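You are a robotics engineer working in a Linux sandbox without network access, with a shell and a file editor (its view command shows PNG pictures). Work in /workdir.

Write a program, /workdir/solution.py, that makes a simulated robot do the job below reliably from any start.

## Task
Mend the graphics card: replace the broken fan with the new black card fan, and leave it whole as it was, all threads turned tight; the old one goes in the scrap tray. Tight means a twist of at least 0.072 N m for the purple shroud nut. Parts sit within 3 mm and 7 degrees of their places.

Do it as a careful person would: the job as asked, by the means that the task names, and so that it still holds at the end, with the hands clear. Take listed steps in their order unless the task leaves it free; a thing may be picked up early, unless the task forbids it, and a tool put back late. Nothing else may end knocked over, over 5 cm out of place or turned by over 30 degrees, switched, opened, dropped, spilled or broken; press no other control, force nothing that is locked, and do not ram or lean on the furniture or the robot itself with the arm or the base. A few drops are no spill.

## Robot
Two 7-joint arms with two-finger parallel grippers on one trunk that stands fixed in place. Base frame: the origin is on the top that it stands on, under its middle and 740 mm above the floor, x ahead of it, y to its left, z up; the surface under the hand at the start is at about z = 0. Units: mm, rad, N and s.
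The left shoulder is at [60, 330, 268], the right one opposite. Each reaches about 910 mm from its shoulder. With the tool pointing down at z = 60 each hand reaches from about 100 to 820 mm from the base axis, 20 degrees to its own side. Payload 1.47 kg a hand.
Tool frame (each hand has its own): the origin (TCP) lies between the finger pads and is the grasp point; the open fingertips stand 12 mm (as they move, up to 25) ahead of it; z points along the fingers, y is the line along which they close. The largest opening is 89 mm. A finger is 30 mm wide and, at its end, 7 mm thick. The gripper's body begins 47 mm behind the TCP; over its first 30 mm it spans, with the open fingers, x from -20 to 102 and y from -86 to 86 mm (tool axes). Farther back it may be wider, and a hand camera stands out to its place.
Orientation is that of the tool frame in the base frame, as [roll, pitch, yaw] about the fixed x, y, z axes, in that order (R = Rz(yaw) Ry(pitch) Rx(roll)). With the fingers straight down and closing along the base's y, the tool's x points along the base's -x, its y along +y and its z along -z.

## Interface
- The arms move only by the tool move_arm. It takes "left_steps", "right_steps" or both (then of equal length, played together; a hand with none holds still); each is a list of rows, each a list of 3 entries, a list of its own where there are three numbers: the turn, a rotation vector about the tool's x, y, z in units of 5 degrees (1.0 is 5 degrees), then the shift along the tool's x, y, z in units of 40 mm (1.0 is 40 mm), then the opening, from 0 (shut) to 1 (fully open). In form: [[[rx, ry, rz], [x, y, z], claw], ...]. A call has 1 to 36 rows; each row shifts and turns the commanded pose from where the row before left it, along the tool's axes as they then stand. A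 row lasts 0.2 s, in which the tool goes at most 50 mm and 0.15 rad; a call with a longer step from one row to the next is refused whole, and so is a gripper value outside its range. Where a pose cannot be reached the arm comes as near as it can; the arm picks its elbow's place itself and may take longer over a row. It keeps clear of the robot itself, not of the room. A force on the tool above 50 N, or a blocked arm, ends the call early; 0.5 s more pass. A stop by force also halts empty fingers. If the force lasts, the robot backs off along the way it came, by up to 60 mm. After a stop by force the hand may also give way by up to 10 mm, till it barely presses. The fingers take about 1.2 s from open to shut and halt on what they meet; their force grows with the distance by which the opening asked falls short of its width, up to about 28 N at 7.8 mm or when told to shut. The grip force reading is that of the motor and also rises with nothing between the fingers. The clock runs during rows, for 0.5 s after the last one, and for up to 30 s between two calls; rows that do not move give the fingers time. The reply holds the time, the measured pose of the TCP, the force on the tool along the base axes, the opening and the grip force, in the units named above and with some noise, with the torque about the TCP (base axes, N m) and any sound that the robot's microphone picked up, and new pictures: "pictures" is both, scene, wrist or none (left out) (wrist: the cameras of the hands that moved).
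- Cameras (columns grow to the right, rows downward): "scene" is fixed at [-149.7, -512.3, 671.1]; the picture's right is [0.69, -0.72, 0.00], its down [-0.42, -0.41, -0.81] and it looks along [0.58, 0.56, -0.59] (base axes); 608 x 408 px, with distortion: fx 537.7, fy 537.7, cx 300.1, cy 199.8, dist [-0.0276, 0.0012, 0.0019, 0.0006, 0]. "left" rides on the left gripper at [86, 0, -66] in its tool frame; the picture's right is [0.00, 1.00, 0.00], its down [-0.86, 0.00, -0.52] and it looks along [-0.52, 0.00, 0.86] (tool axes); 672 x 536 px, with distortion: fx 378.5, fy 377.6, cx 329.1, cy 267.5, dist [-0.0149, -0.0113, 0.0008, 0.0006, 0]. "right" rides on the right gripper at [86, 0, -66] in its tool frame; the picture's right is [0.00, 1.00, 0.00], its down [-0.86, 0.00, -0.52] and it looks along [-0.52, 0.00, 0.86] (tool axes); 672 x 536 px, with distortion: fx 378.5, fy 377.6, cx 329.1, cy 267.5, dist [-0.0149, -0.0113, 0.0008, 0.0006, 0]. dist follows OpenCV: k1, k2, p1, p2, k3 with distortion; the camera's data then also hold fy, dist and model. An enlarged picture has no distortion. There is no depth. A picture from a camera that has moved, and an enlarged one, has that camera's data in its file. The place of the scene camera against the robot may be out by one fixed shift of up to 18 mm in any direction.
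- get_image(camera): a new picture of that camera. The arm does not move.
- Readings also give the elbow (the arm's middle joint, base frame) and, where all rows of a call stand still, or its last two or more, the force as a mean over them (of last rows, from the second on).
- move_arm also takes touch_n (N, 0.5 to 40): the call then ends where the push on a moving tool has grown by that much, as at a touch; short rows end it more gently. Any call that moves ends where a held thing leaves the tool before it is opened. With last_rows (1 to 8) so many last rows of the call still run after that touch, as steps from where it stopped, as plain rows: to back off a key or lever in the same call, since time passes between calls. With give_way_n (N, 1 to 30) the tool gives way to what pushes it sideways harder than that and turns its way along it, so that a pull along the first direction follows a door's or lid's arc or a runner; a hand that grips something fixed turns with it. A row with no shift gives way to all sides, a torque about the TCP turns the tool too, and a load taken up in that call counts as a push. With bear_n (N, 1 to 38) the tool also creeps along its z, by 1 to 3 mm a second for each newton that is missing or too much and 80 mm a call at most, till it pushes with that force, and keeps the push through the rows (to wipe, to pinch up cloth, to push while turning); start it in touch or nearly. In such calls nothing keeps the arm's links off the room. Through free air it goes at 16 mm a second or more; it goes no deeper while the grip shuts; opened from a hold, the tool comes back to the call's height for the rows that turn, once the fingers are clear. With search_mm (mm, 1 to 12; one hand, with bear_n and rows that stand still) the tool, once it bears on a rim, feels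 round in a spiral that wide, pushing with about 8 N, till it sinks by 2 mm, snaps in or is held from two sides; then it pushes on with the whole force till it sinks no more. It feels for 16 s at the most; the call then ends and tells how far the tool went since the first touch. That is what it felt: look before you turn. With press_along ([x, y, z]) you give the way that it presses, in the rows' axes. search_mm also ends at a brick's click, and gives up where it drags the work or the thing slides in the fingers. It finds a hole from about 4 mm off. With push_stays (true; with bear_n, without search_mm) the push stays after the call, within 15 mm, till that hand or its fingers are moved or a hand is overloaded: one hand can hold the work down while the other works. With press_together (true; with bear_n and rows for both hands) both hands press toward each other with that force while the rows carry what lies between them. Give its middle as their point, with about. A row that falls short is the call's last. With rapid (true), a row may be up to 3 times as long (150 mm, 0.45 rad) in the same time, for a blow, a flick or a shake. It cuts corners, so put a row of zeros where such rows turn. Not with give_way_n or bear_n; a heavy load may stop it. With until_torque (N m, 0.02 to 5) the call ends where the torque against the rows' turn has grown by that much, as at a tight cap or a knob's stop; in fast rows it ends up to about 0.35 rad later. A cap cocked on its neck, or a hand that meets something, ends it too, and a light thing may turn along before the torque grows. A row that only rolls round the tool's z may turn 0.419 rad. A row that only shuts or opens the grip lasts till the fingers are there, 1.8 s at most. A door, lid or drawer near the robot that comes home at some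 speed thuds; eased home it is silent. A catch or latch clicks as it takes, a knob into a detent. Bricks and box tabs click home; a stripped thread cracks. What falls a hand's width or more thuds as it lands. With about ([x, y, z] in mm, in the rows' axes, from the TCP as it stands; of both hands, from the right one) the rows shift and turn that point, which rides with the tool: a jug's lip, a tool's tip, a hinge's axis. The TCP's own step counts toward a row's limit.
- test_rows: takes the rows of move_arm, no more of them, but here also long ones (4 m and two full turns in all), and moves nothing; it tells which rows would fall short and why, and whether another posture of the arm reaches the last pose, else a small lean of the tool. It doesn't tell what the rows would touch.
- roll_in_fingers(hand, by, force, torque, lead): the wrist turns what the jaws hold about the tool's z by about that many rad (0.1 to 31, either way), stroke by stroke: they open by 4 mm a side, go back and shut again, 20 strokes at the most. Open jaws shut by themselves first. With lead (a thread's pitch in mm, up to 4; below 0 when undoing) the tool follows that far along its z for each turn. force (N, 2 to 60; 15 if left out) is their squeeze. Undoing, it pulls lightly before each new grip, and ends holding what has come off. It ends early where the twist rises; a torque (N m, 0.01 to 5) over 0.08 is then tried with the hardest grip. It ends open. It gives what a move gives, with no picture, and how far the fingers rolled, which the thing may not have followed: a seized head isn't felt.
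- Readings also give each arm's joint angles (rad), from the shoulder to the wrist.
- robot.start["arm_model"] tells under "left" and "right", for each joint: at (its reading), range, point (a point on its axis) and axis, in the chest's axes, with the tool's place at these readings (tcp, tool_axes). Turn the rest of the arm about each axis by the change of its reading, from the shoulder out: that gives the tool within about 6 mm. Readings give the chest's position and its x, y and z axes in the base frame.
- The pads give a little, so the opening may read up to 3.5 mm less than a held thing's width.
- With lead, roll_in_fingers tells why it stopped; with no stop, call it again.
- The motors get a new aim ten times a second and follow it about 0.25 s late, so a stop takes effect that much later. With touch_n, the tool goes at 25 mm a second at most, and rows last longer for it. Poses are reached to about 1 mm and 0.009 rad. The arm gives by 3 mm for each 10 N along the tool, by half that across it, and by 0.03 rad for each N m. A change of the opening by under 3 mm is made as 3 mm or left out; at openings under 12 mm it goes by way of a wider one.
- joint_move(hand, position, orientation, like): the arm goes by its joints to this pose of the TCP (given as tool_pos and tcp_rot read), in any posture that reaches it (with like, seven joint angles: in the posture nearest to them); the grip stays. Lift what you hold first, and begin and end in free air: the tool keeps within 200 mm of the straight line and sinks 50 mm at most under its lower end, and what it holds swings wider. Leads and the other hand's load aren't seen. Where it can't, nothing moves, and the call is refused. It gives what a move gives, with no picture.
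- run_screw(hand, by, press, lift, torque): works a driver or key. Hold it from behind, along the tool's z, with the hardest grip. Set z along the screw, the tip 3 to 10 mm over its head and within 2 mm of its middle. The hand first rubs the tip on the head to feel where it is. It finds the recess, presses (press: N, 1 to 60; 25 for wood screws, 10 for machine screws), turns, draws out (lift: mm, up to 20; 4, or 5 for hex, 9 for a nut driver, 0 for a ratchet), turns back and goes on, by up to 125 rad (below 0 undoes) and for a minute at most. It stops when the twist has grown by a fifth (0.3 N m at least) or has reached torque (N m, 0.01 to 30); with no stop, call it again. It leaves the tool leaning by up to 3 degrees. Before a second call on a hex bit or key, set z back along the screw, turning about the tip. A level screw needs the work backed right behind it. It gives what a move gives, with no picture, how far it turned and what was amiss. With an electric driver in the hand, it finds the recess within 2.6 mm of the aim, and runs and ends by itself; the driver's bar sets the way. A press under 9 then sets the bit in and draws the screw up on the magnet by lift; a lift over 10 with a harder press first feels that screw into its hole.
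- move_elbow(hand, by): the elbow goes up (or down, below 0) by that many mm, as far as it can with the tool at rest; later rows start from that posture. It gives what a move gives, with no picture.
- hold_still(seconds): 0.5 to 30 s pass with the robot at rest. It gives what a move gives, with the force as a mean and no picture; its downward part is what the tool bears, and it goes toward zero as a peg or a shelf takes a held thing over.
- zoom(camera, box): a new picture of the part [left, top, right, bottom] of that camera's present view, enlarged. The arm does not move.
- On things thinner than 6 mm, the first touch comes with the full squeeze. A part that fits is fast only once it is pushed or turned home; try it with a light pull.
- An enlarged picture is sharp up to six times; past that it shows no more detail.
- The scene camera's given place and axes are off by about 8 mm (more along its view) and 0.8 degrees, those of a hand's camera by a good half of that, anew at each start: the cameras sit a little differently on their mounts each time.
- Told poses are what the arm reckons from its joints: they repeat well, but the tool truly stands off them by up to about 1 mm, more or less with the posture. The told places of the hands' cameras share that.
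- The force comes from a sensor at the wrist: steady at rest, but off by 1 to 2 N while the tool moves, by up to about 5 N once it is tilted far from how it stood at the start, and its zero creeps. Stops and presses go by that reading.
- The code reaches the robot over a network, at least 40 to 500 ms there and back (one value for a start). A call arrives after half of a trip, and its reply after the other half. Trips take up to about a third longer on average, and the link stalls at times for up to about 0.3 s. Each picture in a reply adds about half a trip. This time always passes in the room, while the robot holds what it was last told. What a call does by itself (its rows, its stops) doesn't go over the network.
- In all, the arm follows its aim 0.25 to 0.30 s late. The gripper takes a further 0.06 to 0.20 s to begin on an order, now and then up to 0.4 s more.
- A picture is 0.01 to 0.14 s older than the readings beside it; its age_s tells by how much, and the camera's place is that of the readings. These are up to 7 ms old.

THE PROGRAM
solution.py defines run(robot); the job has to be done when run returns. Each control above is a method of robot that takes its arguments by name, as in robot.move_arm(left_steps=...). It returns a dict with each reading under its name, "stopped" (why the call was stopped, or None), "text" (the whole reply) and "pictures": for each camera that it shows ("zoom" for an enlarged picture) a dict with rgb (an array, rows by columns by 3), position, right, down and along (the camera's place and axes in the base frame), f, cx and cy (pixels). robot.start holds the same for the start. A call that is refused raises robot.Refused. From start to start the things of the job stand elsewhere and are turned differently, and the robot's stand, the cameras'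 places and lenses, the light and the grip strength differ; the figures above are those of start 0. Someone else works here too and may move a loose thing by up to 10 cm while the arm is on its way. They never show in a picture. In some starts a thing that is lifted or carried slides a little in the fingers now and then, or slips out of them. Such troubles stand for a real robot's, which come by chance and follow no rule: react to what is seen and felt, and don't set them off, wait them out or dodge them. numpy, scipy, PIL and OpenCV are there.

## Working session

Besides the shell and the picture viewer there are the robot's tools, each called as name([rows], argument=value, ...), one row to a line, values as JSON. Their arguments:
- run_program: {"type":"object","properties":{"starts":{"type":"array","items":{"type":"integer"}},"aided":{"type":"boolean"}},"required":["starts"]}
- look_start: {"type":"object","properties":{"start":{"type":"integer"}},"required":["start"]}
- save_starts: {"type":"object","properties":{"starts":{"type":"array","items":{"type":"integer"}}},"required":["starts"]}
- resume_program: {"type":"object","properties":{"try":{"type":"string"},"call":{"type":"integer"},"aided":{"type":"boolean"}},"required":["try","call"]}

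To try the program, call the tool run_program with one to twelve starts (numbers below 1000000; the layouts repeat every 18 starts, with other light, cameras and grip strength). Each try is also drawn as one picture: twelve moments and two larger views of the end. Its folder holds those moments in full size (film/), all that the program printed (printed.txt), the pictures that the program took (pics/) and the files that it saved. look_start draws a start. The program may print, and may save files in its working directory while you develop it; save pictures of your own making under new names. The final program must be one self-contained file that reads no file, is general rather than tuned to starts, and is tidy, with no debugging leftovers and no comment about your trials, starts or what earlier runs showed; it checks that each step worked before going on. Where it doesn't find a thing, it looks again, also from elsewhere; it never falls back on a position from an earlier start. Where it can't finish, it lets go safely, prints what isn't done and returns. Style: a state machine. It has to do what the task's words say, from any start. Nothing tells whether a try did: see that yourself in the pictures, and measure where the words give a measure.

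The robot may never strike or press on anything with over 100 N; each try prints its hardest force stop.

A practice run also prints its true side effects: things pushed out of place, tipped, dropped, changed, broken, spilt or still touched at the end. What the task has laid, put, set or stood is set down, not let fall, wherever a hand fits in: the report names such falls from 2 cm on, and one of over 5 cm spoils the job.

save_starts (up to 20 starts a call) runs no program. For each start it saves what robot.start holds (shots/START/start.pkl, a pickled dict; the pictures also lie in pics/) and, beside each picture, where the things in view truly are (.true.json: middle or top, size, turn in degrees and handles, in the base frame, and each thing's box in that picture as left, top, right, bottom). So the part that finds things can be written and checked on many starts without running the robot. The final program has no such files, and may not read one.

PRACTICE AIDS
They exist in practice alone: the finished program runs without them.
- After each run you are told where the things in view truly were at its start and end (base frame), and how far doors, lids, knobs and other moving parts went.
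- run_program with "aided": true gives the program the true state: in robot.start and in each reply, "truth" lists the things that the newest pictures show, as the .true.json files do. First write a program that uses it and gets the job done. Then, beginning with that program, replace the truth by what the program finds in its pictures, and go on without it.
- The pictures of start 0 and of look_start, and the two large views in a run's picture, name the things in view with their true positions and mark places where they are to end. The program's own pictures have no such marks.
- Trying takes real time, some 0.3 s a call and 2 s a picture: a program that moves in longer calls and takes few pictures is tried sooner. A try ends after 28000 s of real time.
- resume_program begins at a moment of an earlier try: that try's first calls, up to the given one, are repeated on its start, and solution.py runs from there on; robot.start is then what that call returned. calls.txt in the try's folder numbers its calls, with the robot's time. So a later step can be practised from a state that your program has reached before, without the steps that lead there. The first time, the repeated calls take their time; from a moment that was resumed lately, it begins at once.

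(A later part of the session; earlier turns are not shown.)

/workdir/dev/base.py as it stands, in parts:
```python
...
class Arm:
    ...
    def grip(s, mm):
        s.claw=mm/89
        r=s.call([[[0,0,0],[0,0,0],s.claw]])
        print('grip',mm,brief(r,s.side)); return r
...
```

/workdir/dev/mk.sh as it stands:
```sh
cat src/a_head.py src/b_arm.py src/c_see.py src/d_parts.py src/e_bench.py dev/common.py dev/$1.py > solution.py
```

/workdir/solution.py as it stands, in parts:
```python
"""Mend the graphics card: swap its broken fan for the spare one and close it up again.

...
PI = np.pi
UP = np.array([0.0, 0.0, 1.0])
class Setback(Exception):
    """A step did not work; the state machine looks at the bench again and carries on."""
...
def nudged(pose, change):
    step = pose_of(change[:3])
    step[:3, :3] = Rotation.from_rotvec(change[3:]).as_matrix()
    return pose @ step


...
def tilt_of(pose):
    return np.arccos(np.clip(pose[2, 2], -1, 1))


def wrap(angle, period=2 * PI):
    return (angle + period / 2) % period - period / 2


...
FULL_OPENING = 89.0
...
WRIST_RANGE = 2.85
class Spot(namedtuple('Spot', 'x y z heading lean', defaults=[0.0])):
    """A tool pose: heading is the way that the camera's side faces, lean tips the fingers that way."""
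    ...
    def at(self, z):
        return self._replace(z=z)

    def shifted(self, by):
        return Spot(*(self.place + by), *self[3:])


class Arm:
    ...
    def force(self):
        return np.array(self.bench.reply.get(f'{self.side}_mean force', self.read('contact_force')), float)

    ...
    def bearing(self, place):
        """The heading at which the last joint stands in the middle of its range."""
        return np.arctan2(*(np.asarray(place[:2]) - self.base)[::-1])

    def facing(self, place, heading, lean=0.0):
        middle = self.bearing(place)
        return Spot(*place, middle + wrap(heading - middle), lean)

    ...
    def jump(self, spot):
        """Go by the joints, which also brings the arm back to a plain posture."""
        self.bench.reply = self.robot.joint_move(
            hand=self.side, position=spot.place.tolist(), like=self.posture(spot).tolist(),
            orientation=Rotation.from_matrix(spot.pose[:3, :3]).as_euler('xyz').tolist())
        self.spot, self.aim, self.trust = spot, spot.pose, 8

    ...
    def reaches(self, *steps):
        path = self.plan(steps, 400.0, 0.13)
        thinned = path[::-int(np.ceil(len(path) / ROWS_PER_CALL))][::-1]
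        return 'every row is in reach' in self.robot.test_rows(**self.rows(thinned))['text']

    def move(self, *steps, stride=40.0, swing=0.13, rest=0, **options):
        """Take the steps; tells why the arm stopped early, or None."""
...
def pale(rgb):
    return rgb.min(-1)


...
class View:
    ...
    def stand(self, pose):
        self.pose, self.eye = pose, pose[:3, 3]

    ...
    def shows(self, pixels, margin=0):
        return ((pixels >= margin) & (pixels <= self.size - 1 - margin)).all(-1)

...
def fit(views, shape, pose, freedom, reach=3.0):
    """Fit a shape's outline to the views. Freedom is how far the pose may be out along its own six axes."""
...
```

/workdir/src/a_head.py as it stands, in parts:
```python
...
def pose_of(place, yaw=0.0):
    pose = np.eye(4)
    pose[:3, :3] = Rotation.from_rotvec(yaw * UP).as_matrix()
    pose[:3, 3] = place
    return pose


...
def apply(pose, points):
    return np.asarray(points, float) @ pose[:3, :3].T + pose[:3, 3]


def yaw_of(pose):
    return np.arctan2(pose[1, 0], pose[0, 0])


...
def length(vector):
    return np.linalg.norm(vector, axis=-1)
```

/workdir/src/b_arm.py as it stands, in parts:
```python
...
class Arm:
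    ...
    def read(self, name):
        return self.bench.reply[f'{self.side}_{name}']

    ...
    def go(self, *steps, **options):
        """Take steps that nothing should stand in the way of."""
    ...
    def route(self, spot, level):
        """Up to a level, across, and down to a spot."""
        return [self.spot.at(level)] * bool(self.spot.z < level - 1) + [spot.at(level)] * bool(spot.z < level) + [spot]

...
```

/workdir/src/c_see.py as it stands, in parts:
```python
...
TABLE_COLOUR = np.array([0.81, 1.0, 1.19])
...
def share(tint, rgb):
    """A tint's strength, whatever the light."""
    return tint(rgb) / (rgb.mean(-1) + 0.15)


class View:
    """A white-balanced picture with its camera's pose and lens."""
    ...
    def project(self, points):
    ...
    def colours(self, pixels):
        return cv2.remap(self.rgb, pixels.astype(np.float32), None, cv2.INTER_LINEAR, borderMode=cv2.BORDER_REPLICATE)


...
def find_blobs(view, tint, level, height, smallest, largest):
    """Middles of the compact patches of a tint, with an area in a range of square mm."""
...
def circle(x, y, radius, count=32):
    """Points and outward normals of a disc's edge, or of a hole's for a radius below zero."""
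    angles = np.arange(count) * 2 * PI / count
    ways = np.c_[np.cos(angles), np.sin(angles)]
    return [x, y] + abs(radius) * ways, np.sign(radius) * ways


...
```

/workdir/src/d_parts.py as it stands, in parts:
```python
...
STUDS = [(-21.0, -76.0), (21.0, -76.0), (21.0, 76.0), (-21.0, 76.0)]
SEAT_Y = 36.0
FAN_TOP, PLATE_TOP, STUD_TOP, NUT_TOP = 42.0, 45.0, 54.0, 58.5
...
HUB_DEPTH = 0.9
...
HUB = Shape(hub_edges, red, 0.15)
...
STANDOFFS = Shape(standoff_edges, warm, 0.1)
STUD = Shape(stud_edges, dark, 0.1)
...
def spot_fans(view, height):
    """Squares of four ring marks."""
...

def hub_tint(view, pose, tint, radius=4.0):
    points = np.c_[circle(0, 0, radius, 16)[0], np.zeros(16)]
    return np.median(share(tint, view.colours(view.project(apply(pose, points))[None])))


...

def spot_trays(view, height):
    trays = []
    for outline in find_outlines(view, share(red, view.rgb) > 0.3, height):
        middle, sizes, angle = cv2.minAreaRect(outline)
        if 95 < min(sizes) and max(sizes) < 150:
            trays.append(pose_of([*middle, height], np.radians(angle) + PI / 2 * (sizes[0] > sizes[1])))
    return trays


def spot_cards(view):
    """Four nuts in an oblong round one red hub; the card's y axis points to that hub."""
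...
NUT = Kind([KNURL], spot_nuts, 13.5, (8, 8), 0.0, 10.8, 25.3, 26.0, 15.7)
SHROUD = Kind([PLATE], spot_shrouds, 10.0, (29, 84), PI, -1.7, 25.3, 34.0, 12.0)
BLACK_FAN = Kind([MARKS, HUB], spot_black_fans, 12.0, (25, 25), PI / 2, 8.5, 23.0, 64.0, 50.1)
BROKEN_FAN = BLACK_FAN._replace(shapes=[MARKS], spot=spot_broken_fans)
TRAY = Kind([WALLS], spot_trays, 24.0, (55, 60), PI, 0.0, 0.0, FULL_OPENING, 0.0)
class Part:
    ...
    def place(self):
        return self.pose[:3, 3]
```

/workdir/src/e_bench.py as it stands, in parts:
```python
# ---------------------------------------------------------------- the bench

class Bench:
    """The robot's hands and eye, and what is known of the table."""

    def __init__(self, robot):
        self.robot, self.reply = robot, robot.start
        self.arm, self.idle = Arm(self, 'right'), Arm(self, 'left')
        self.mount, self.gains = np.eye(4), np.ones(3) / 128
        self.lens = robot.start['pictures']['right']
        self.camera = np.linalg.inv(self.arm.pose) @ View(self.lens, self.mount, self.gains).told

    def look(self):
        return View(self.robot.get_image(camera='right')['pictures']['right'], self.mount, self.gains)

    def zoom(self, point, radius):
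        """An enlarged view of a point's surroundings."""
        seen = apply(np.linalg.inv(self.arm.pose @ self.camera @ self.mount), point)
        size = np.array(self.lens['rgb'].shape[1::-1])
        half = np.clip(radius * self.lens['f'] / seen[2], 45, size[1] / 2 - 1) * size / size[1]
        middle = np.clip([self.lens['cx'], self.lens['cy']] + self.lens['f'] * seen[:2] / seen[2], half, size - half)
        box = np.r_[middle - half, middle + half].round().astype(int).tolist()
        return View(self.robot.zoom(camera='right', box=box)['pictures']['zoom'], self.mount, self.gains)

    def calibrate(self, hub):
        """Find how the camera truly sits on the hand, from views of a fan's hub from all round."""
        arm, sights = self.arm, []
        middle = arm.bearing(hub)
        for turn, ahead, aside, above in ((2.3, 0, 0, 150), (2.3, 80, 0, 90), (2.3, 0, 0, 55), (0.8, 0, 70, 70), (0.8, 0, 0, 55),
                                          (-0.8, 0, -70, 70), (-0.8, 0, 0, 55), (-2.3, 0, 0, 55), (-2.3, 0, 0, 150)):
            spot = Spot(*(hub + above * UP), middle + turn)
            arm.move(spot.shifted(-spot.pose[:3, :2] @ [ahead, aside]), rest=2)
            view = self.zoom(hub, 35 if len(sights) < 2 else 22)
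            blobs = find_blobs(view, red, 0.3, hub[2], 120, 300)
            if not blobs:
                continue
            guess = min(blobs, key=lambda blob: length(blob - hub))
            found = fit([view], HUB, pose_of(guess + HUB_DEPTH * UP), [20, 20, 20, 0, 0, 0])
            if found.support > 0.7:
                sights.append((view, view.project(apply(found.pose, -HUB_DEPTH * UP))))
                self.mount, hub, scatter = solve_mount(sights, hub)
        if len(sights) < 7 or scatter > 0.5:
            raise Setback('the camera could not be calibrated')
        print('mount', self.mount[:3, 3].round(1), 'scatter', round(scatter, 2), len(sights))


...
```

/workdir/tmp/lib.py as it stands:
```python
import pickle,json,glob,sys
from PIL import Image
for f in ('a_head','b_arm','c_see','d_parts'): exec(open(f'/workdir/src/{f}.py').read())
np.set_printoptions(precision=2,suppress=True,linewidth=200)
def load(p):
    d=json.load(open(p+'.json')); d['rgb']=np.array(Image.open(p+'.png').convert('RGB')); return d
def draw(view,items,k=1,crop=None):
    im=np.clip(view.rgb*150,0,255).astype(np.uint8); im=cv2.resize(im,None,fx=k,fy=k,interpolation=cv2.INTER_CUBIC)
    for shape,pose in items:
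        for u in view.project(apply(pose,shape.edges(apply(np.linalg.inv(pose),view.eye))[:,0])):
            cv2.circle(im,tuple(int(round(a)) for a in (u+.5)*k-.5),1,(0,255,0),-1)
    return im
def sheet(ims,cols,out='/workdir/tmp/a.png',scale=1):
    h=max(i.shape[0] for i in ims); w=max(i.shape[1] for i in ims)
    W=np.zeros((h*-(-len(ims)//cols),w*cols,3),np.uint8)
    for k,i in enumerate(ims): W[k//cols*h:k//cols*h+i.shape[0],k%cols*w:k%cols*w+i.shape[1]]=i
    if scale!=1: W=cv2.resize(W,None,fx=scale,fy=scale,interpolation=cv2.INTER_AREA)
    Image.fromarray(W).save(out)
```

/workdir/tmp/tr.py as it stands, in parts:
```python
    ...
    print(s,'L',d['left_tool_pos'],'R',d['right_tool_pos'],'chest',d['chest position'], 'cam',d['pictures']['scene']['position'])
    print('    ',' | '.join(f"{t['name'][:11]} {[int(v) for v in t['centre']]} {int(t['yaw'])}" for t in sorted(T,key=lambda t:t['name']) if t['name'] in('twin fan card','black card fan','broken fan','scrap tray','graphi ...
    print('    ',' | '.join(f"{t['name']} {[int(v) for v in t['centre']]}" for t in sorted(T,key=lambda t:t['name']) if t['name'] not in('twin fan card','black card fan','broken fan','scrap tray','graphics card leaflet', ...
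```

```bash
cd /workdir && python - <<'E'
s=open('src/d_parts.py').read()
a=s.index('def hub_tint'); b=s.index('def spot_trays')
s=s[:a]+'''def colour_round(view, pose, radius):
    """The median colour on a circle about a part's middle."""
    points = np.c_[circle(0, 0, radius, 24)[0], np.zeros(24)]
    return np.median(view.colours(view.project(apply(pose, points))[None])[0], 0)


def spot_black_fans(view, height):
    """Fans with a red hub; from afar, where the marks do not show, red discs in a dark ring."""
    fans = [fan for fan in spot_fans(view, height) if share(red, colour_round(view, fan, 4)) > 0.28]
    discs = [pose_of(blob + HUB_DEPTH * UP) for blob in find_blobs(view, red, 0.3, height - HUB_DEPTH, 110, 330)]
    return fans + [disc for disc in discs if colour_round(view, disc, 22).mean() < 0.6
                   and all(length((disc - fan)[:3, 3]) > 30 for fan in fans)]


def spot_broken_fans(view, height):
    hubs = [(fan, colour_round(view, fan, 4)) for fan in spot_fans(view, height)]
    return [fan for fan, hub in hubs if share(red, hub) < 0.28 and share(warm, hub) > 0.1]


'''+s[b:]
open('src/d_parts.py','w').write(s)
E
cat > tmp/t9.py <<'E'
exec(open('tmp/lib.py').read())
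for s in (1,3,4,5,6,7,8,9,12,15,16,17):
    D=pickle.load(open(f'runs/012_start{s}/data.pkl','rb')); p=[x for x in D[2][0] if isinstance(x,dict)][0]
    G=TABLE_COLOUR/np.median(p['rgb'][:330].reshape(-1,3),0); v=View(p,np.eye(4),G)
    q=lambda L:[(*x[:2,3].round().astype(int).tolist(),round(np.degrees(yaw_of(x)))) for x in L]
    print(s,v.eye.round(),'card',q(spot_cards(v)),'tray',q(spot_trays(v,24)),'fan',q(spot_black_fans(v,12)),np.array([colour_round(v,pose_of(b),22).mean() for b in find_blobs(v,red,.3,11,110,330)]))
M,G,_=pickle.load(open('tmp/mounts.pkl','rb'))[0]
for n in ('348_right','349_zoom','354_zoom','367_right','373_zoom','377_zoom'):
    v=View(load('runs/011_start0/pics/'+n),M,G); print(n,[(f[:3,3].round().tolist(),round(float(share(red,colour_round(v,f,4))),2),round(float(share(warm,colour_round(v,f,4))),2)) for f in spot_fans(v,28)])
E
python tmp/t9.py
```

```text
1 [250. -51. 451.] card [(237, -42, 0)] tray [(224, 183, 0)] fan [(186, -213, 0)] [0.65 0.2 ]
3 [251. -50. 451.] card [(177, -52, -1)] tray [(166, 179, 180)] fan [(295, 56, 0), (173, -13, 0)] [0.18 0.46]
4 [250. -50. 451.] card [] tray [(263, 132, 180)] fan [(347, -308, 0), (282, -61, 0)] [0.15 0.35]
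5 [250. -51. 450.] card [] tray [(216, 125, 0)] fan [(231, -68, 0), (182, -398, 0)] [0.57 0.13]
6 [250. -51. 450.] card [(179, -49, 1)] tray [(162, 181, 1)] fan [(539, -215, 0), (173, -10, 0), (163, -242, 0)] [0.4  0.18 0.15]
7 [251. -50. 451.] card [(281, -59, 0)] tray [(265, 168, 0)] fan [(282, -21, 0), (138, -157, 0)] [0.27 0.21]
8 [250. -51. 450.] card [(278, -45, 0)] tray [(263, 181, 180)] fan [(280, -6, 0), (184, -222, 0)] [0.24 0.14]
9 [250. -50. 451.] card [(279, -145, 0)] tray [(263, 81, 0)] fan [(280, -114, 0), (271, -365, 0)] [0.22 0.15]
12 [250. -50. 447.] card [] tray [(270, 127, 0)] fan [(286, -60, 0), (110, -157, 0)] [0.33 0.18]
15 [251. -50. 450.] card [(228, -52, 0)] tray [(213, 177, 0)] fan [(227, -13, 0), (28, -161, 0)] [0.23 0.15]
16 [251. -49. 450.] card [] tray [(269, 125, 0)] fan [(284, -66, 0), (122, -151, 0)] [0.41 0.18]
17 [251. -51. 450.] card [(284, -48, 0)] tray [(268, 178, 0)] fan [(286, -9, 0), (267, -239, 0)] [0.36 0.19]
348_right [([330.0, -136.0, 42.0], 0.17, 0.38), ([330.0, -64.0, 42.0], 0.99, 1.04)]
349_zoom [([330.0, -136.0, 42.0], 0.17, 0.39)]
354_zoom [([330.0, -136.0, 42.0], 0.17, 0.4)]
367_right [([337.0, 115.0, 16.0], 0.18, 0.39)]
373_zoom []
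377_zoom []
```

```bash
cd /workdir && sed -i 's/colour_round(view, fan, 4)) > 0.28/colour_round(view, fan, 4)) > 0.35/; s/share(red, hub) < 0.28/share(red, hub) < 0.35/' src/d_parts.py && python - <<'E'
s=open('src/e_bench.py').read()
s=s.replace("fit([view], HUB,","fit([view], [HUB],")
s=s.replace('''# ---------------------------------------------------------------- the bench

''','''# ---------------------------------------------------------------- the bench

OUTLOOKS = [(300, -100, PI), (330, -330, -PI / 2), (330, -100, 0.0), (280, 60, PI / 2)]
OUTLOOK_HEIGHT = 400.0
CAMERA_DOWN = 0.54


class Table:
    """Where the table is bare, and a guess of how high things stand elsewhere: the wider, the higher."""

    STEP = 5.0
    CORNER = np.array([-200.0, -700.0])

    def __init__(self, views):
        self.cells = np.dstack([self.CORNER + self.STEP * np.indices((200, 240)).transpose(1, 2, 0), np.zeros((200, 240))])
        bare = False
        for view in views:
            pixels = view.project(self.cells)
            colours = view.colours(pixels)
            bare |= view.shows(pixels) & (share(warm, colours) < -0.18) & (share(purple, colours) < 0) & (pale(colours) > 0.35)
        self.rooms = self.STEP * ndimage.distance_transform_edt(bare)
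        self.heights = 3 * self.STEP * ndimage.distance_transform_edt(~bare)

    def cap(self, pose, half, height):
        """Take note that the thing in an oblong is no higher than this."""
        inside = (abs(apply(np.linalg.inv(pose), self.cells)[..., :2]) < np.add(half, 20)).all(-1)
        self.heights[inside] = np.minimum(self.heights[inside], height)

    def sample(self, layer, points):
        return ndimage.map_coordinates(layer, np.moveaxis((points[..., :2] - self.CORNER) / self.STEP, -1, 0), order=1)

    def room(self, points):
        return self.sample(self.rooms, points)

    def clash(self, points):
        """How deep the points lie in things, in all."""
        return np.maximum(self.sample(self.heights, points) - points[..., 2], 0).sum(-1)


''')
s=s.replace('''    def calibrate(self, hub):''','''    def survey(self):
        """Look straight down on the table from all round."""
        self.views = []
        for x, y, heading in OUTLOOKS:
            self.arm.go(FULL_OPENING, *self.arm.route(self.arm.facing([x, y, OUTLOOK_HEIGHT], heading, CAMERA_DOWN), OUTLOOK_HEIGHT), rest=2)
            picture = self.robot.get_image(camera='right')['pictures']['right']
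            if self.table is None and not self.views:
                self.gains = TABLE_COLOUR / np.median(picture['rgb'][:330].reshape(-1, 3), 0)
            self.views.append(View(picture, self.mount, self.gains))

    def chart(self):
        for view in self.views:
            view.stand(view.told @ self.mount)
        self.table = Table(self.views)

    def calibrate(self, hub):''')
s=s.replace("        self.lens = robot","        self.views, self.table = [], None\n        self.lens = robot")
s=s.replace("arm.move(spot.shifted(-spot.pose[:3, :2] @ [ahead, aside]), rest=2)","arm.go(spot.shifted(-spot.pose[:3, :2] @ [ahead, aside]), rest=2)")
s=s.replace("        print('mount', self.mount[:3, 3].round(1), 'scatter', round(scatter, 2), len(sights))\n","        note('mount', self.mount[:3, 3], 'scatter', scatter, len(sights))\n")
open('src/e_bench.py','w').write(s)
E
cat > src/f_hand.py <<'E'
# ---------------------------------------------------------------- finding, taking and putting parts

TRAVEL_HEIGHT = 105.0
CARRY_CLEARANCE = 66.0
LEANS = [0.0, -0.2, 0.2, -0.35, 0.35, -0.5, 0.5]
FLAT = np.array([20, 20, 0, 0, 0, 0.3])
FREE = np.array([5, 5, 5, 0.1, 0.1, 0.1])


def hand_points(gap):
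    """Points of the fingertips, the linkages and the camera, with some air round them, in the tool frame."""
    tips = product((-14, 0, 14), (-gap / 2 - 9, gap / 2 + 9), [22])
    links = product((-25, 25), (-gap / 2 - 50, gap / 2 + 50), [-50])
    return np.array([*tips, *links, *product((80, 112), (-22, 22), [-48])], float)


def levelled(pose, height):
    return pose_of([*pose[:2, 3], height], yaw_of(pose))


def turned_to(pose, heading, period):
    """The same part, described with its x axis as near to a heading as its symmetry allows."""
    turn = heading - yaw_of(pose)
    return nudged(pose, [0, 0, 0, 0, 0, turn - (wrap(turn, period) if period else 0)])


class Hand:
    """Handles loose parts with the working arm."""

    def __init__(self, bench):
        self.bench, self.arm = bench, bench.arm
        self.held, self.grip = None, None

    def grasp(self, kind, pose, heading, lean):
        """The spot at which the fingers take a part."""
        spot = self.arm.facing(pose[:3, 3] + (15 * abs(np.sin(lean)) - kind.depth) * UP, heading, lean)
        return spot.shifted(-kind.reach * spot.pose[:3, 2])

    def hover(self, spot):
        return spot.at(max(TRAVEL_HEIGHT, spot.z + 40))

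    def stance(self, kind, pose):
        """The most upright grasp that is within reach and keeps the hand clear of other things."""
        arm, options = self.arm, []
        middle, step = arm.bearing(pose[:3, 3]), kind.period or PI / 6
        for heading, lean in product(np.arange(yaw_of(pose), yaw_of(pose) + 6.2, step), LEANS):
            spot = self.grasp(kind, pose, heading, lean)
            if abs(spot.heading - middle) < WRIST_RANGE:
                clash = self.bench.table.clash(apply(spot.pose, hand_points(kind.gap)))
                options.append((clash + 100 * abs(lean) + abs(spot.heading - middle), spot))
        for _, spot in sorted(options):
            if arm.reaches(*arm.route(self.hover(spot), TRAVEL_HEIGHT), spot):
                return spot
        return None

    def measure(self, kind, pose, freedom, reach=2.0):
        """Fit a part's outlines to a close view, or None if they are not there."""
        view = self.bench.zoom(pose[:3, 3], max(kind.half) * 1.2 + 6)
        found = fit([view], kind.shapes, pose, freedom, reach)
        note('measure', found.pose[:3, 3], 'off', (found.pose - pose)[:3, 3], 'tilt', tilt_of(found.pose), 'support', found.support)
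        return found.pose if found.support > 0.55 else None

    def examine(self, kind, pose):
        """Go over where a part seems to be and tell its pose, or None if it is not there."""
        arm = self.arm
        for _ in range(3):
            spot = self.stance(kind, pose)
            if spot is None:
                return None
            arm.go(kind.gap, *arm.route(self.hover(spot), TRAVEL_HEIGHT), rest=2)
            view = self.bench.zoom(pose[:3, 3], max(kind.half) * 1.3 + 15)
            guesses = [guess for guess in kind.spot(view, pose[2, 3]) if length((guess - pose)[:2, 3]) < 30]
            if not guesses:
                return None
            guess = turned_to(min(guesses, key=lambda guess: length((guess - pose)[:2, 3])), yaw_of(pose), kind.period)
            if length((guess - pose)[:2, 3]) < 12 and abs(wrap(yaw_of(guess) - yaw_of(pose))) < 0.2:
                found = fit([view], kind.shapes, guess, FREE if kind.period else FLAT, 6.0 if kind is SHROUD else 3.0 if kind is not BROKEN_FAN and kind is not BLACK_FAN else 1.2)
                note('examine', found.pose[:3, 3], 'off', (found.pose - pose)[:3, 3], 'tilt', tilt_of(found.pose), 'support', found.support)
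                return found.pose if found.support > 0.55 else None
            pose = guess
        return None

    def find(self, part, others):
        """Look for a part where it was last, then from higher up and from all round."""
        def guesses():
            yield part.pose
            for view in self.search(part.place):
                found = [guess for guess in part.kind.spot(view, part.kind.height) if not others(guess)]
                yield from sorted(found, key=lambda guess: length(guess[:3, 3] - part.place))[:3]

        for guess in guesses():
            pose = self.examine(part.kind, guess)
            if pose is not None and not others(pose):
                part.pose = turned_to(pose, yaw_of(part.pose), part.kind.period)
                return
        raise Setback(f'the {part.name} was not found')

    def search(self, place):
        arm = self.arm
        for turn in (0.0, 2.0, -2.0):
            spot = Spot(*place[:2], 220.0, arm.bearing(place) + turn, 0.2)
            steps = arm.route(spot, spot.z)
            if arm.reaches(*steps):
                arm.go(FULL_OPENING, *steps, rest=2)
                yield self.bench.look()
        self.bench.survey()
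        yield from self.bench.views

    def take(self, part):
        """Take the part that has just been found."""
        arm, kind = self.arm, part.kind
        spot = self.stance(kind, part.pose)
        if spot is None:
            raise Setback(f'the {part.name} is out of reach')
        arm.go(kind.gap, *arm.route(self.hover(spot), TRAVEL_HEIGHT))
        if arm.move(spot, stride=5, touch_n=4, rest=1):
            raise Setback(f'the fingers met something by the {part.name}')
        self.close_on(part)

    def close_on(self, part):
        arm, kind = self.arm, part.kind
        arm.go(0, rest=1)
        if abs(arm.opening - kind.width) > 2:
            raise Setback(f'the fingers missed the {part.name}')
        self.held = part
        part.pose = turned_to(part.pose, arm.spot.heading, kind.period)
        pose = self.measure(kind, part.pose, [2, 2, 0.5, 0.01, 0.01, 0.05 * bool(kind.period)])
        self.grip = np.linalg.inv(arm.pose) @ (part.pose if pose is None else pose)
        note('grip', self.grip[:3, 3], 'opening', arm.opening)

    def spot_for(self, goal):
        """The spot that brings the held part to a pose."""
        tool = goal @ np.linalg.inv(self.grip)
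        return self.arm.facing(tool[:3, 3], yaw_of(tool), np.arcsin(tool[2, 0]))

    def check_hold(self):
        self.held.pose = self.arm.pose @ self.grip
        if abs(self.arm.opening - self.held.kind.width) > 2.5:
            raise Setback(f'the {self.held.name} left the fingers')

    def carry(self, goal):
        """Bring the held part over a pose, and look how it sits in the fingers there."""
        arm, kind = self.arm, self.held.kind
        spot = self.spot_for(goal)
        level = spot.z - goal[2, 3] + kind.height + CARRY_CLEARANCE
        try:
            arm.go(arm.spot.at(max(level, arm.spot.z)), stride=10)
            arm.go(spot.at(level), stride=25, rest=2)
        finally:
            self.check_hold()
        pose = self.measure(kind, self.held.pose, [3, 0.3, 3, 0.01, 0.2, 0.01])
        if pose is not None:
            change = np.linalg.inv(self.held.pose) @ pose
            note('slid', change[:3, 3], Rotation.from_matrix(change[:3, :3]).as_rotvec())

    def lower(self, goal, start=6.0):
        """Lower the held part to a pose; tells how far above it the part came to rest."""
        arm, spot = self.arm, self.spot_for(goal)
        try:
            arm.go(spot.at(spot.z + start), stride=15, rest=1)
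            arm.move(spot.at(spot.z - 4), stride=1.5, touch_n=2.5, rest=2)
        finally:
            self.check_hold()
        note('lowered', self.held.place - goal[:3, 3], arm.force)
        return self.held.place[2] - goal[2, 3]

    def feel_in(self, goal, width):
        """Feel round for the seat of a part that rests on its rim; tells how far above its pose it ends."""
        arm = self.arm
        try:
            arm.move(arm.spot, bear_n=6, search_mm=width)
        finally:
            self.check_hold()
        note('felt', self.held.place - goal[:3, 3], arm.force, [line for line in self.bench.reply['text'].split('\n') if not line.startswith(('left', 'right', 'chest'))])
        return self.held.place[2] - goal[2, 3]

    def release(self):
        gap, self.held = self.held.kind.gap, None
        self.arm.go(gap, rest=1)
        self.arm.go(self.hover(self.arm.spot), stride=20)
E
cat > src/g_job.py <<'E'
# ---------------------------------------------------------------- the job

STROKE = 4.59
ROLL_PER_ROW = 0.418
PITCH = 0.7
THREAD_LENGTH = 4.1
TWIST_WANTED = 0.12
BOARD_HALF = (55, 120)


class Repair:
    """The state machine. Each state looks at how things are, does its step and gives the next state."""

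    def __init__(self, robot):
        self.bench = Bench(robot)
        self.arm, self.hand = self.bench.arm, Hand(self.bench)
        self.card = self.tray = self.shroud = self.old_fan = self.new_fan = None
        self.nuts, self.turn = [], 0

    def on_card(self, x, y, z):
        return self.card @ pose_of([x, y, z])

    def near_card(self, pose):
        return (abs(apply(np.linalg.inv(self.card), pose[:3, 3])[:2]) < BOARD_HALF).all()

    def chart(self):
        self.bench.chart()
        self.bench.table.cap(self.card, BOARD_HALF, NUT_TOP)
        self.bench.table.cap(self.tray.pose, TRAY.half, TRAY.height)

    def clear_view(self):
        for arm in (self.arm, self.bench.idle):
            arm.go(arm.spot.at(OUTLOOK_HEIGHT))
        self.bench.idle.jump(self.bench.idle.facing([280, 520, OUTLOOK_HEIGHT], 0.7))
        self.arm.jump(self.arm.facing([*OUTLOOKS[0][:2], OUTLOOK_HEIGHT], OUTLOOKS[0][2], CAMERA_DOWN))
        return self.find_card

    def find_card(self):
        bench = self.bench
        bench.survey()
        cards = [card for view in bench.views for card in spot_cards(view)]
        if not cards:
            raise Setback('the card was not found')
        card = min(cards, key=lambda card: sum(length((card - other)[:3, 3]) for other in cards))
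        bench.calibrate(apply(card, [0, SEAT_Y, FAN_TOP - HUB_DEPTH]))
        bench.chart()
        cards = [other for view in bench.views for other in spot_cards(view)]
        self.card = min(cards, key=lambda other: length((card - other)[:3, 3]))
        return self.find_parts

    def find_parts(self):
        views = self.bench.views
        trays = [tray for view in views for tray in spot_trays(view, TRAY.height)]
        fans = [fan for view in views for fan in spot_black_fans(view, BLACK_FAN.height) if not self.near_card(fan)]
        if not trays or not fans:
            self.bench.survey()
            raise Setback('the tray or the spare fan was not found')
        fan = max(fans, key=lambda fan: sum(length((fan - other)[:3, 3]) < 8 for other in fans))
        self.tray, self.new_fan = Part('scrap tray', TRAY, trays[0]), Part('new fan', BLACK_FAN, fan)
        self.shroud = Part('shroud', SHROUD, self.on_card(0, 0, PLATE_TOP))
        self.old_fan = Part('broken fan', BROKEN_FAN, self.on_card(0, -SEAT_Y, FAN_TOP))
        self.chart()
        self.hand.find(self.shroud, lambda pose: False)
        self.card = levelled(self.shroud.pose, 0)
        self.nuts = [Part('nut', NUT, self.on_card(x, y, NUT_TOP)) for x, y in STUDS]
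        note('card', self.card[:3, 3], yaw_of(self.card), 'tray', self.tray.place, 'fan', self.new_fan.place)
        return self.undo_nut

    def come_to_nut(self, nut, turn):
        """Put the open fingers round a nut on its stud."""
        arm, hand = self.arm, self.hand
        spot = hand.grasp(NUT, nut.pose, arm.bearing(nut.place) + turn, 0.0)
        arm.go(NUT.gap, *arm.route(hand.hover(spot), TRAVEL_HEIGHT), rest=2)
        pose = hand.measure(NUT, nut.pose, [3, 3, 0, 0, 0, 0], 3.0)
        if pose is None:
            raise Setback('a nut is not on its stud')
        nut.pose = pose
        spot = hand.grasp(NUT, pose, spot.heading, 0.0)
        if arm.move(spot, stride=5, touch_n=4, rest=1):
            raise Setback('the fingers met something by a nut')
        return spot

    def undo_nut(self):
        arm, nut = self.arm, self.nuts[self.turn]
        first = self.come_to_nut(nut, -STROKE / 2)
        for stroke in range(16):
            rise = min(stroke * PITCH * STROKE / (2 * PI), THREAD_LENGTH)
            start = first.at(first.z + rise)
            end = start._replace(heading=start.heading + STROKE)
            arm.go(start, rest=1)
            idle = arm.force[2]
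            arm.go(0, end, end, swing=ROLL_PER_ROW)
            if stroke >= 7:
                arm.go(end.at(end.z + 2.3), rest=3)
                note('tug', stroke, arm.force[2] - idle, arm.opening)
                if arm.force[2] - idle > -0.9:
                    nut.pose = pose_of(arm.place - (first.z - NUT_TOP) * UP + 0.3 * UP)
                    self.hand.close_on(nut)
                    return self.park_nut
                arm.go(end)
            arm.go(NUT.gap - 2, start, swing=ROLL_PER_ROW)
        raise Setback('a nut does not come off')

    def free_place(self, part, near):
        """The nearest pose on the bare table with room for a part and the hand that holds it."""
        table, kind, arm = self.bench.table, part.kind, self.arm
        yaw = yaw_of(self.card)
        spine = apply(pose_of([0, 0, 0], yaw), np.outer(np.linspace(-1, 1, 7), [0, kind.half[1] - kind.half[0], 0]))
        cells = table.cells.reshape(-1, 3)
        cells = cells[(abs(length(cells[:, :2] - arm.base) - 410) < 200)]
        points, need = cells[:, None] + spine, kind.half[0] + 24
        good = table.room(points).min(1) > need
        planned = [other for other in [*self.nuts, self.shroud, self.old_fan, self.new_fan, self.tray] if other is not part]
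        for other in planned:
            local = abs(apply(np.linalg.inv(other.pose), points)[..., :2])
            good &= length(np.maximum(local - other.kind.half, 0)).min(1) > need
        cells = cells[good]
        for cell in cells[np.argsort(length(cells - near * [1, 1, 0]))][:400]:
            goal = turned_to(pose_of(cell + kind.height * UP, yaw), arm.bearing(cell) if kind is not SHROUD else yaw_of(part.pose), kind.period)
            spot = self.hand.spot_for(goal)
            if table.clash(apply(spot.pose, hand_points(kind.gap))) < 1 and arm.reaches(*arm.route(spot, TRAVEL_HEIGHT)):
                return goal
        raise Setback('there is no room on the table')

    def park(self, near=None):
        part = self.hand.held
        goal = self.free_place(part, part.place if near is None else near)
        note('park', part.name, goal[:3, 3])
        self.hand.carry(goal)
        self.hand.lower(goal)
        self.hand.release()

    def lies_parked(self, part):
        return abs(part.place[2] - part.kind.height) < 2.5 and tilt_of(part.pose) < 0.08

    def park_nut(self):
        nut = self.nuts[self.turn]
        if self.hand.held:
            self.park(self.on_card(STUDS[self.turn][0], 1.8 * STUDS[self.turn][1], 0)[:3, 3])
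        else:
            self.find_nut(nut)
        self.turn += 1
        return self.undo_nut if self.turn < len(STUDS) else self.lift_shroud

    def find_nut(self, nut):
        nut.pose = levelled(nut.pose, NUT.height)
        self.hand.find(nut, lambda pose: any(length((pose - other.pose)[:2, 3]) < 12 for other in self.nuts if other is not nut))

    def lift_shroud(self):
        self.hand.find(self.shroud, lambda pose: False)
        if self.lies_parked(self.shroud):
            return self.scrap_fan
        self.hand.take(self.shroud)
        self.park()
        return self.lift_shroud

    def find_fan(self, fan):
        self.hand.find(fan, lambda pose: length((pose - self.on_card(0, SEAT_Y, FAN_TOP))[:3, 3]) < 8)

    def scrap_fan(self):
        hand, fan = self.hand, self.old_fan
        hand.find(self.tray, lambda pose: False)
        self.find_fan(fan)
        inside = apply(np.linalg.inv(self.tray.pose), fan.place)
        if (abs(inside[:2]) < 35).all() and inside[2] < -5:
            return self.seat_fan
        hand.take(fan)
        goal = turned_to(levelled(self.tray.pose, 4 + BROKEN_FAN.height), yaw_of(fan.pose), PI / 2)
        hand.carry(goal)
        hand.lower(goal)
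        hand.release()
        return self.scrap_fan

    def measure_card(self):
        """Fit the open card's standoffs, seen from two sides."""
        arm, views = self.arm, []
        middle = self.card[:3, 3] + 125 * UP
        for turn in (0.7, -0.7):
            heading = yaw_of(turned_to(self.card, arm.bearing(middle), PI)) + turn
            arm.go(FULL_OPENING, *arm.route(arm.facing(middle, heading), TRAVEL_HEIGHT), rest=2)
            views += [self.bench.zoom(self.on_card(0, y, 36)[:3, 3], 38) for y in (STUDS[0][1], STUDS[2][1])]
        found = fit(views, [STANDOFFS], self.card, [2, 2, 0, 0, 0, 0.02], 2.0)
        note('card', (found.pose - self.card)[:3, 3], yaw_of(found.pose), 'support', found.support)
        if found.support < 0.4:
            raise Setback('the card could not be made out')
        self.card = found.pose

    def seat_fan(self):
        hand, fan = self.hand, self.new_fan
        self.measure_card()
        self.find_fan(fan)
        seat = self.on_card(0, -SEAT_Y, FAN_TOP)
        if length((fan.pose - seat)[:3, 3]) < 1.5 and tilt_of(fan.pose) < 0.04:
            return self.fit_shroud
        hand.take(fan)
        if self.arm.spot.lean:
            self.park()
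            return self.seat_fan
        goal = turned_to(nudged(seat, [0, 0, 0, 0, 0, PI / 2]), self.arm.bearing(seat[:3, 3]), PI)
        hand.carry(goal)
        goal = disturbed(goal, 'fan')
        if hand.lower(goal) > 1.2:
            hand.feel_in(goal, 3)
        hand.release()
        return self.seat_fan

    def fit_shroud(self):
        hand, shroud = self.hand, self.shroud
        hand.find(shroud, lambda pose: False)
        if length((shroud.pose - self.on_card(0, 0, PLATE_TOP))[:3, 3]) < 1.8 and tilt_of(shroud.pose) < 0.02:
            self.turn = 0
            return self.start_nut
        self.measure_card()
        hand.find(shroud, lambda pose: False)
        hand.take(shroud)
        goal = turned_to(self.on_card(0, 0, PLATE_TOP), yaw_of(shroud.pose), PI)
        hand.carry(goal)
        goal = disturbed(goal, 'shroud')
        if hand.lower(goal, 15) > 1.5:
            hand.feel_in(goal, 3)
        hand.release()
        return self.fit_shroud

    def start_nut(self):
        arm, hand, nut = self.arm, self.hand, self.nuts[self.turn]
        self.find_nut(nut)
        hand.take(nut)
        stud = self.on_card(*STUDS[self.turn], STUD_TOP)
        heading = arm.bearing(stud[:3, 3]) + STROKE / 2
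        hand.carry(pose_of([*stud[:2, 3], NUT_TOP + THREAD_LENGTH], heading))
        found = fit([self.bench.zoom(stud[:3, 3] - 4 * UP, 12)], [STUD], stud, [2, 2, 0, 0, 0, 0], 2.0)
        note('stud', (found.pose - stud)[:3, 3], found.support)
        goal = disturbed(pose_of([*found.pose[:2, 3], NUT_TOP + THREAD_LENGTH], heading), 'nut')
        if hand.lower(goal, 8) > 2.0:
            hand.feel_in(goal, 3)
        hand.held, nut.pose = None, pose_of(nut.place)
        return self.tighten_nut

    def tighten_nut(self):
        arm, nut = self.arm, self.nuts[self.turn]
        first = self.hand.grasp(NUT, nut.pose, arm.bearing(nut.place) + STROKE / 2, 0.0)
        for stroke in range(14):
            sunk = min(stroke * PITCH * STROKE / (2 * PI), THREAD_LENGTH)
            start = first.at(first.z - sunk)
            end = start._replace(heading=start.heading - STROKE, z=start.z - 0.6)
            arm.go(0, start.at(end.z))
            stopped = arm.move(end, swing=0.3, until_torque=0.06, rest=1)
            note('stroke', stroke, arm.spot.heading - start.heading, arm.read('moment'), arm.force, arm.opening, bool(stopped))
            if stopped:
                for _ in range(8):
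                    arm.go(end._replace(heading=arm.spot.heading - 0.06), rest=2)
                    note('twist', arm.read('moment')[2], arm.opening)
                    if arm.read('moment')[2] > TWIST_WANTED:
                        break
                if arm.read('moment')[2] > TWIST_WANTED:
                    break
            arm.go(NUT.gap - 2, end._replace(heading=arm.spot.heading), start.at(end.z), swing=ROLL_PER_ROW)
        arm.go(NUT.gap, rest=1)
        nut.pose = self.hand.measure(NUT, levelled(nut.pose, NUT_TOP), [0.3, 0.3, 5, 0, 0, 0], 4.0)
        arm.go(self.hand.hover(arm.spot))
        self.turn += 1
        return self.start_nut if self.turn < len(STUDS) else None

    def recover(self):
        arm, hand = self.arm, self.hand
        if hand.held and abs(arm.opening - hand.held.kind.width) < 2.5:
            self.park()
        hand.held = None
        arm.move(max(arm.gap, arm.opening + 8))
        arm.move(hand.hover(arm.spot))


def run(robot):
    repair = Repair(robot)
    drive(repair, repair.clear_view)


def drive(repair, state):
    setbacks = 0
    while state and setbacks < 6:
        try:
            checkpoint(repair, state)
            state = state()
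        except (Setback, repair.bench.robot.Refused) as setback:
            print(f'{state.__name__}: {setback}')
            setbacks += 1
            repair.recover()
E
cat > dev/common.py <<'E'
import pickle, os, sys
np.set_printoptions(precision=2, suppress=True, linewidth=220)
LOG = open('log.txt', 'w')
DEV = {'calls': 0, 'repair': None}
def note(*items):
    def show(item):
        if isinstance(item, np.ndarray): return '[' + ' '.join('%.2f' % x for x in item.ravel()) + ']'
        return '%.3f' % item if isinstance(item, (float, np.floating)) else str(item)
    print('   ', *map(show, items), file=LOG, flush=True)
def disturbed(goal, what):
    return goal
class Spy:
    def __init__(self, robot):
        self.__dict__.update(real=robot, start=robot.start, Refused=robot.Refused)
    def __getattr__(self, name):
        def call(**kw):
            DEV['calls'] += 1
            r = getattr(self.real, name)(**kw)
            if r.get('stopped') and not any(k in kw for k in ('touch_n', 'until_torque')): note('STOP', DEV['calls'], r['stopped'])
            for l in r['text'].split('\n'):
                if 'sound' in l: note('SOUND', l)
            if r.get('pictures'): DEV['pic'] = DEV['calls']
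            return r
        return call
def checkpoint(repair, state):
    print(f'== {state.__name__} turn {repair.turn} call {DEV["calls"]} t {repair.bench.reply["clock"]}', file=LOG, flush=True)
    holders = [repair.bench, repair.bench.arm, repair.bench.idle]; robot = repair.bench.robot
    views, table = repair.bench.views, repair.bench.table
    for h in holders: h.robot = None
    def flat(o): return {k: v for k, v in o.__dict__.items() if k not in ('bench', 'arm', 'idle', 'hand', 'robot', 'views', 'table', 'reply', 'held', 'lens') and not isinstance(v, Part) and k != 'nuts'}
    parts = {k: v.pose for k, v in repair.__dict__.items() if isinstance(v, Part)}
    pickle.dump(dict(state=state.__name__, repair=flat(repair), bench=flat(repair.bench), arm=flat(repair.arm), idle=flat(repair.bench.idle), hand=flat(repair.hand),
                     parts=parts, nuts=[n.pose for n in repair.nuts], table=table and table.__dict__ and (table.rooms.astype('f2'), table.heights.astype('f2'))), open(f'cp{DEV["calls"]}.pkl', 'wb'))
    for h in holders: h.robot = robot
_run = run
def run(robot):
    if hasattr(robot, 'start') and 'arm_model' in robot.start and robot.start['clock'] == 0:
        pickle.dump(robot.start, open('start.pkl', 'wb'))
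    try:
        _run(Spy(robot))
    finally:
        LOG.close()
E
cat > dev/mk.sh <<'E'
cd /workdir; cat src/[a-g]_*.py dev/common.py ${1:+dev/$1.py} > solution.py; python -m py_compile solution.py
E
sh dev/mk.sh; python -m pyflakes solution.py 2>/dev/null | head
```

```text
(no output)
```

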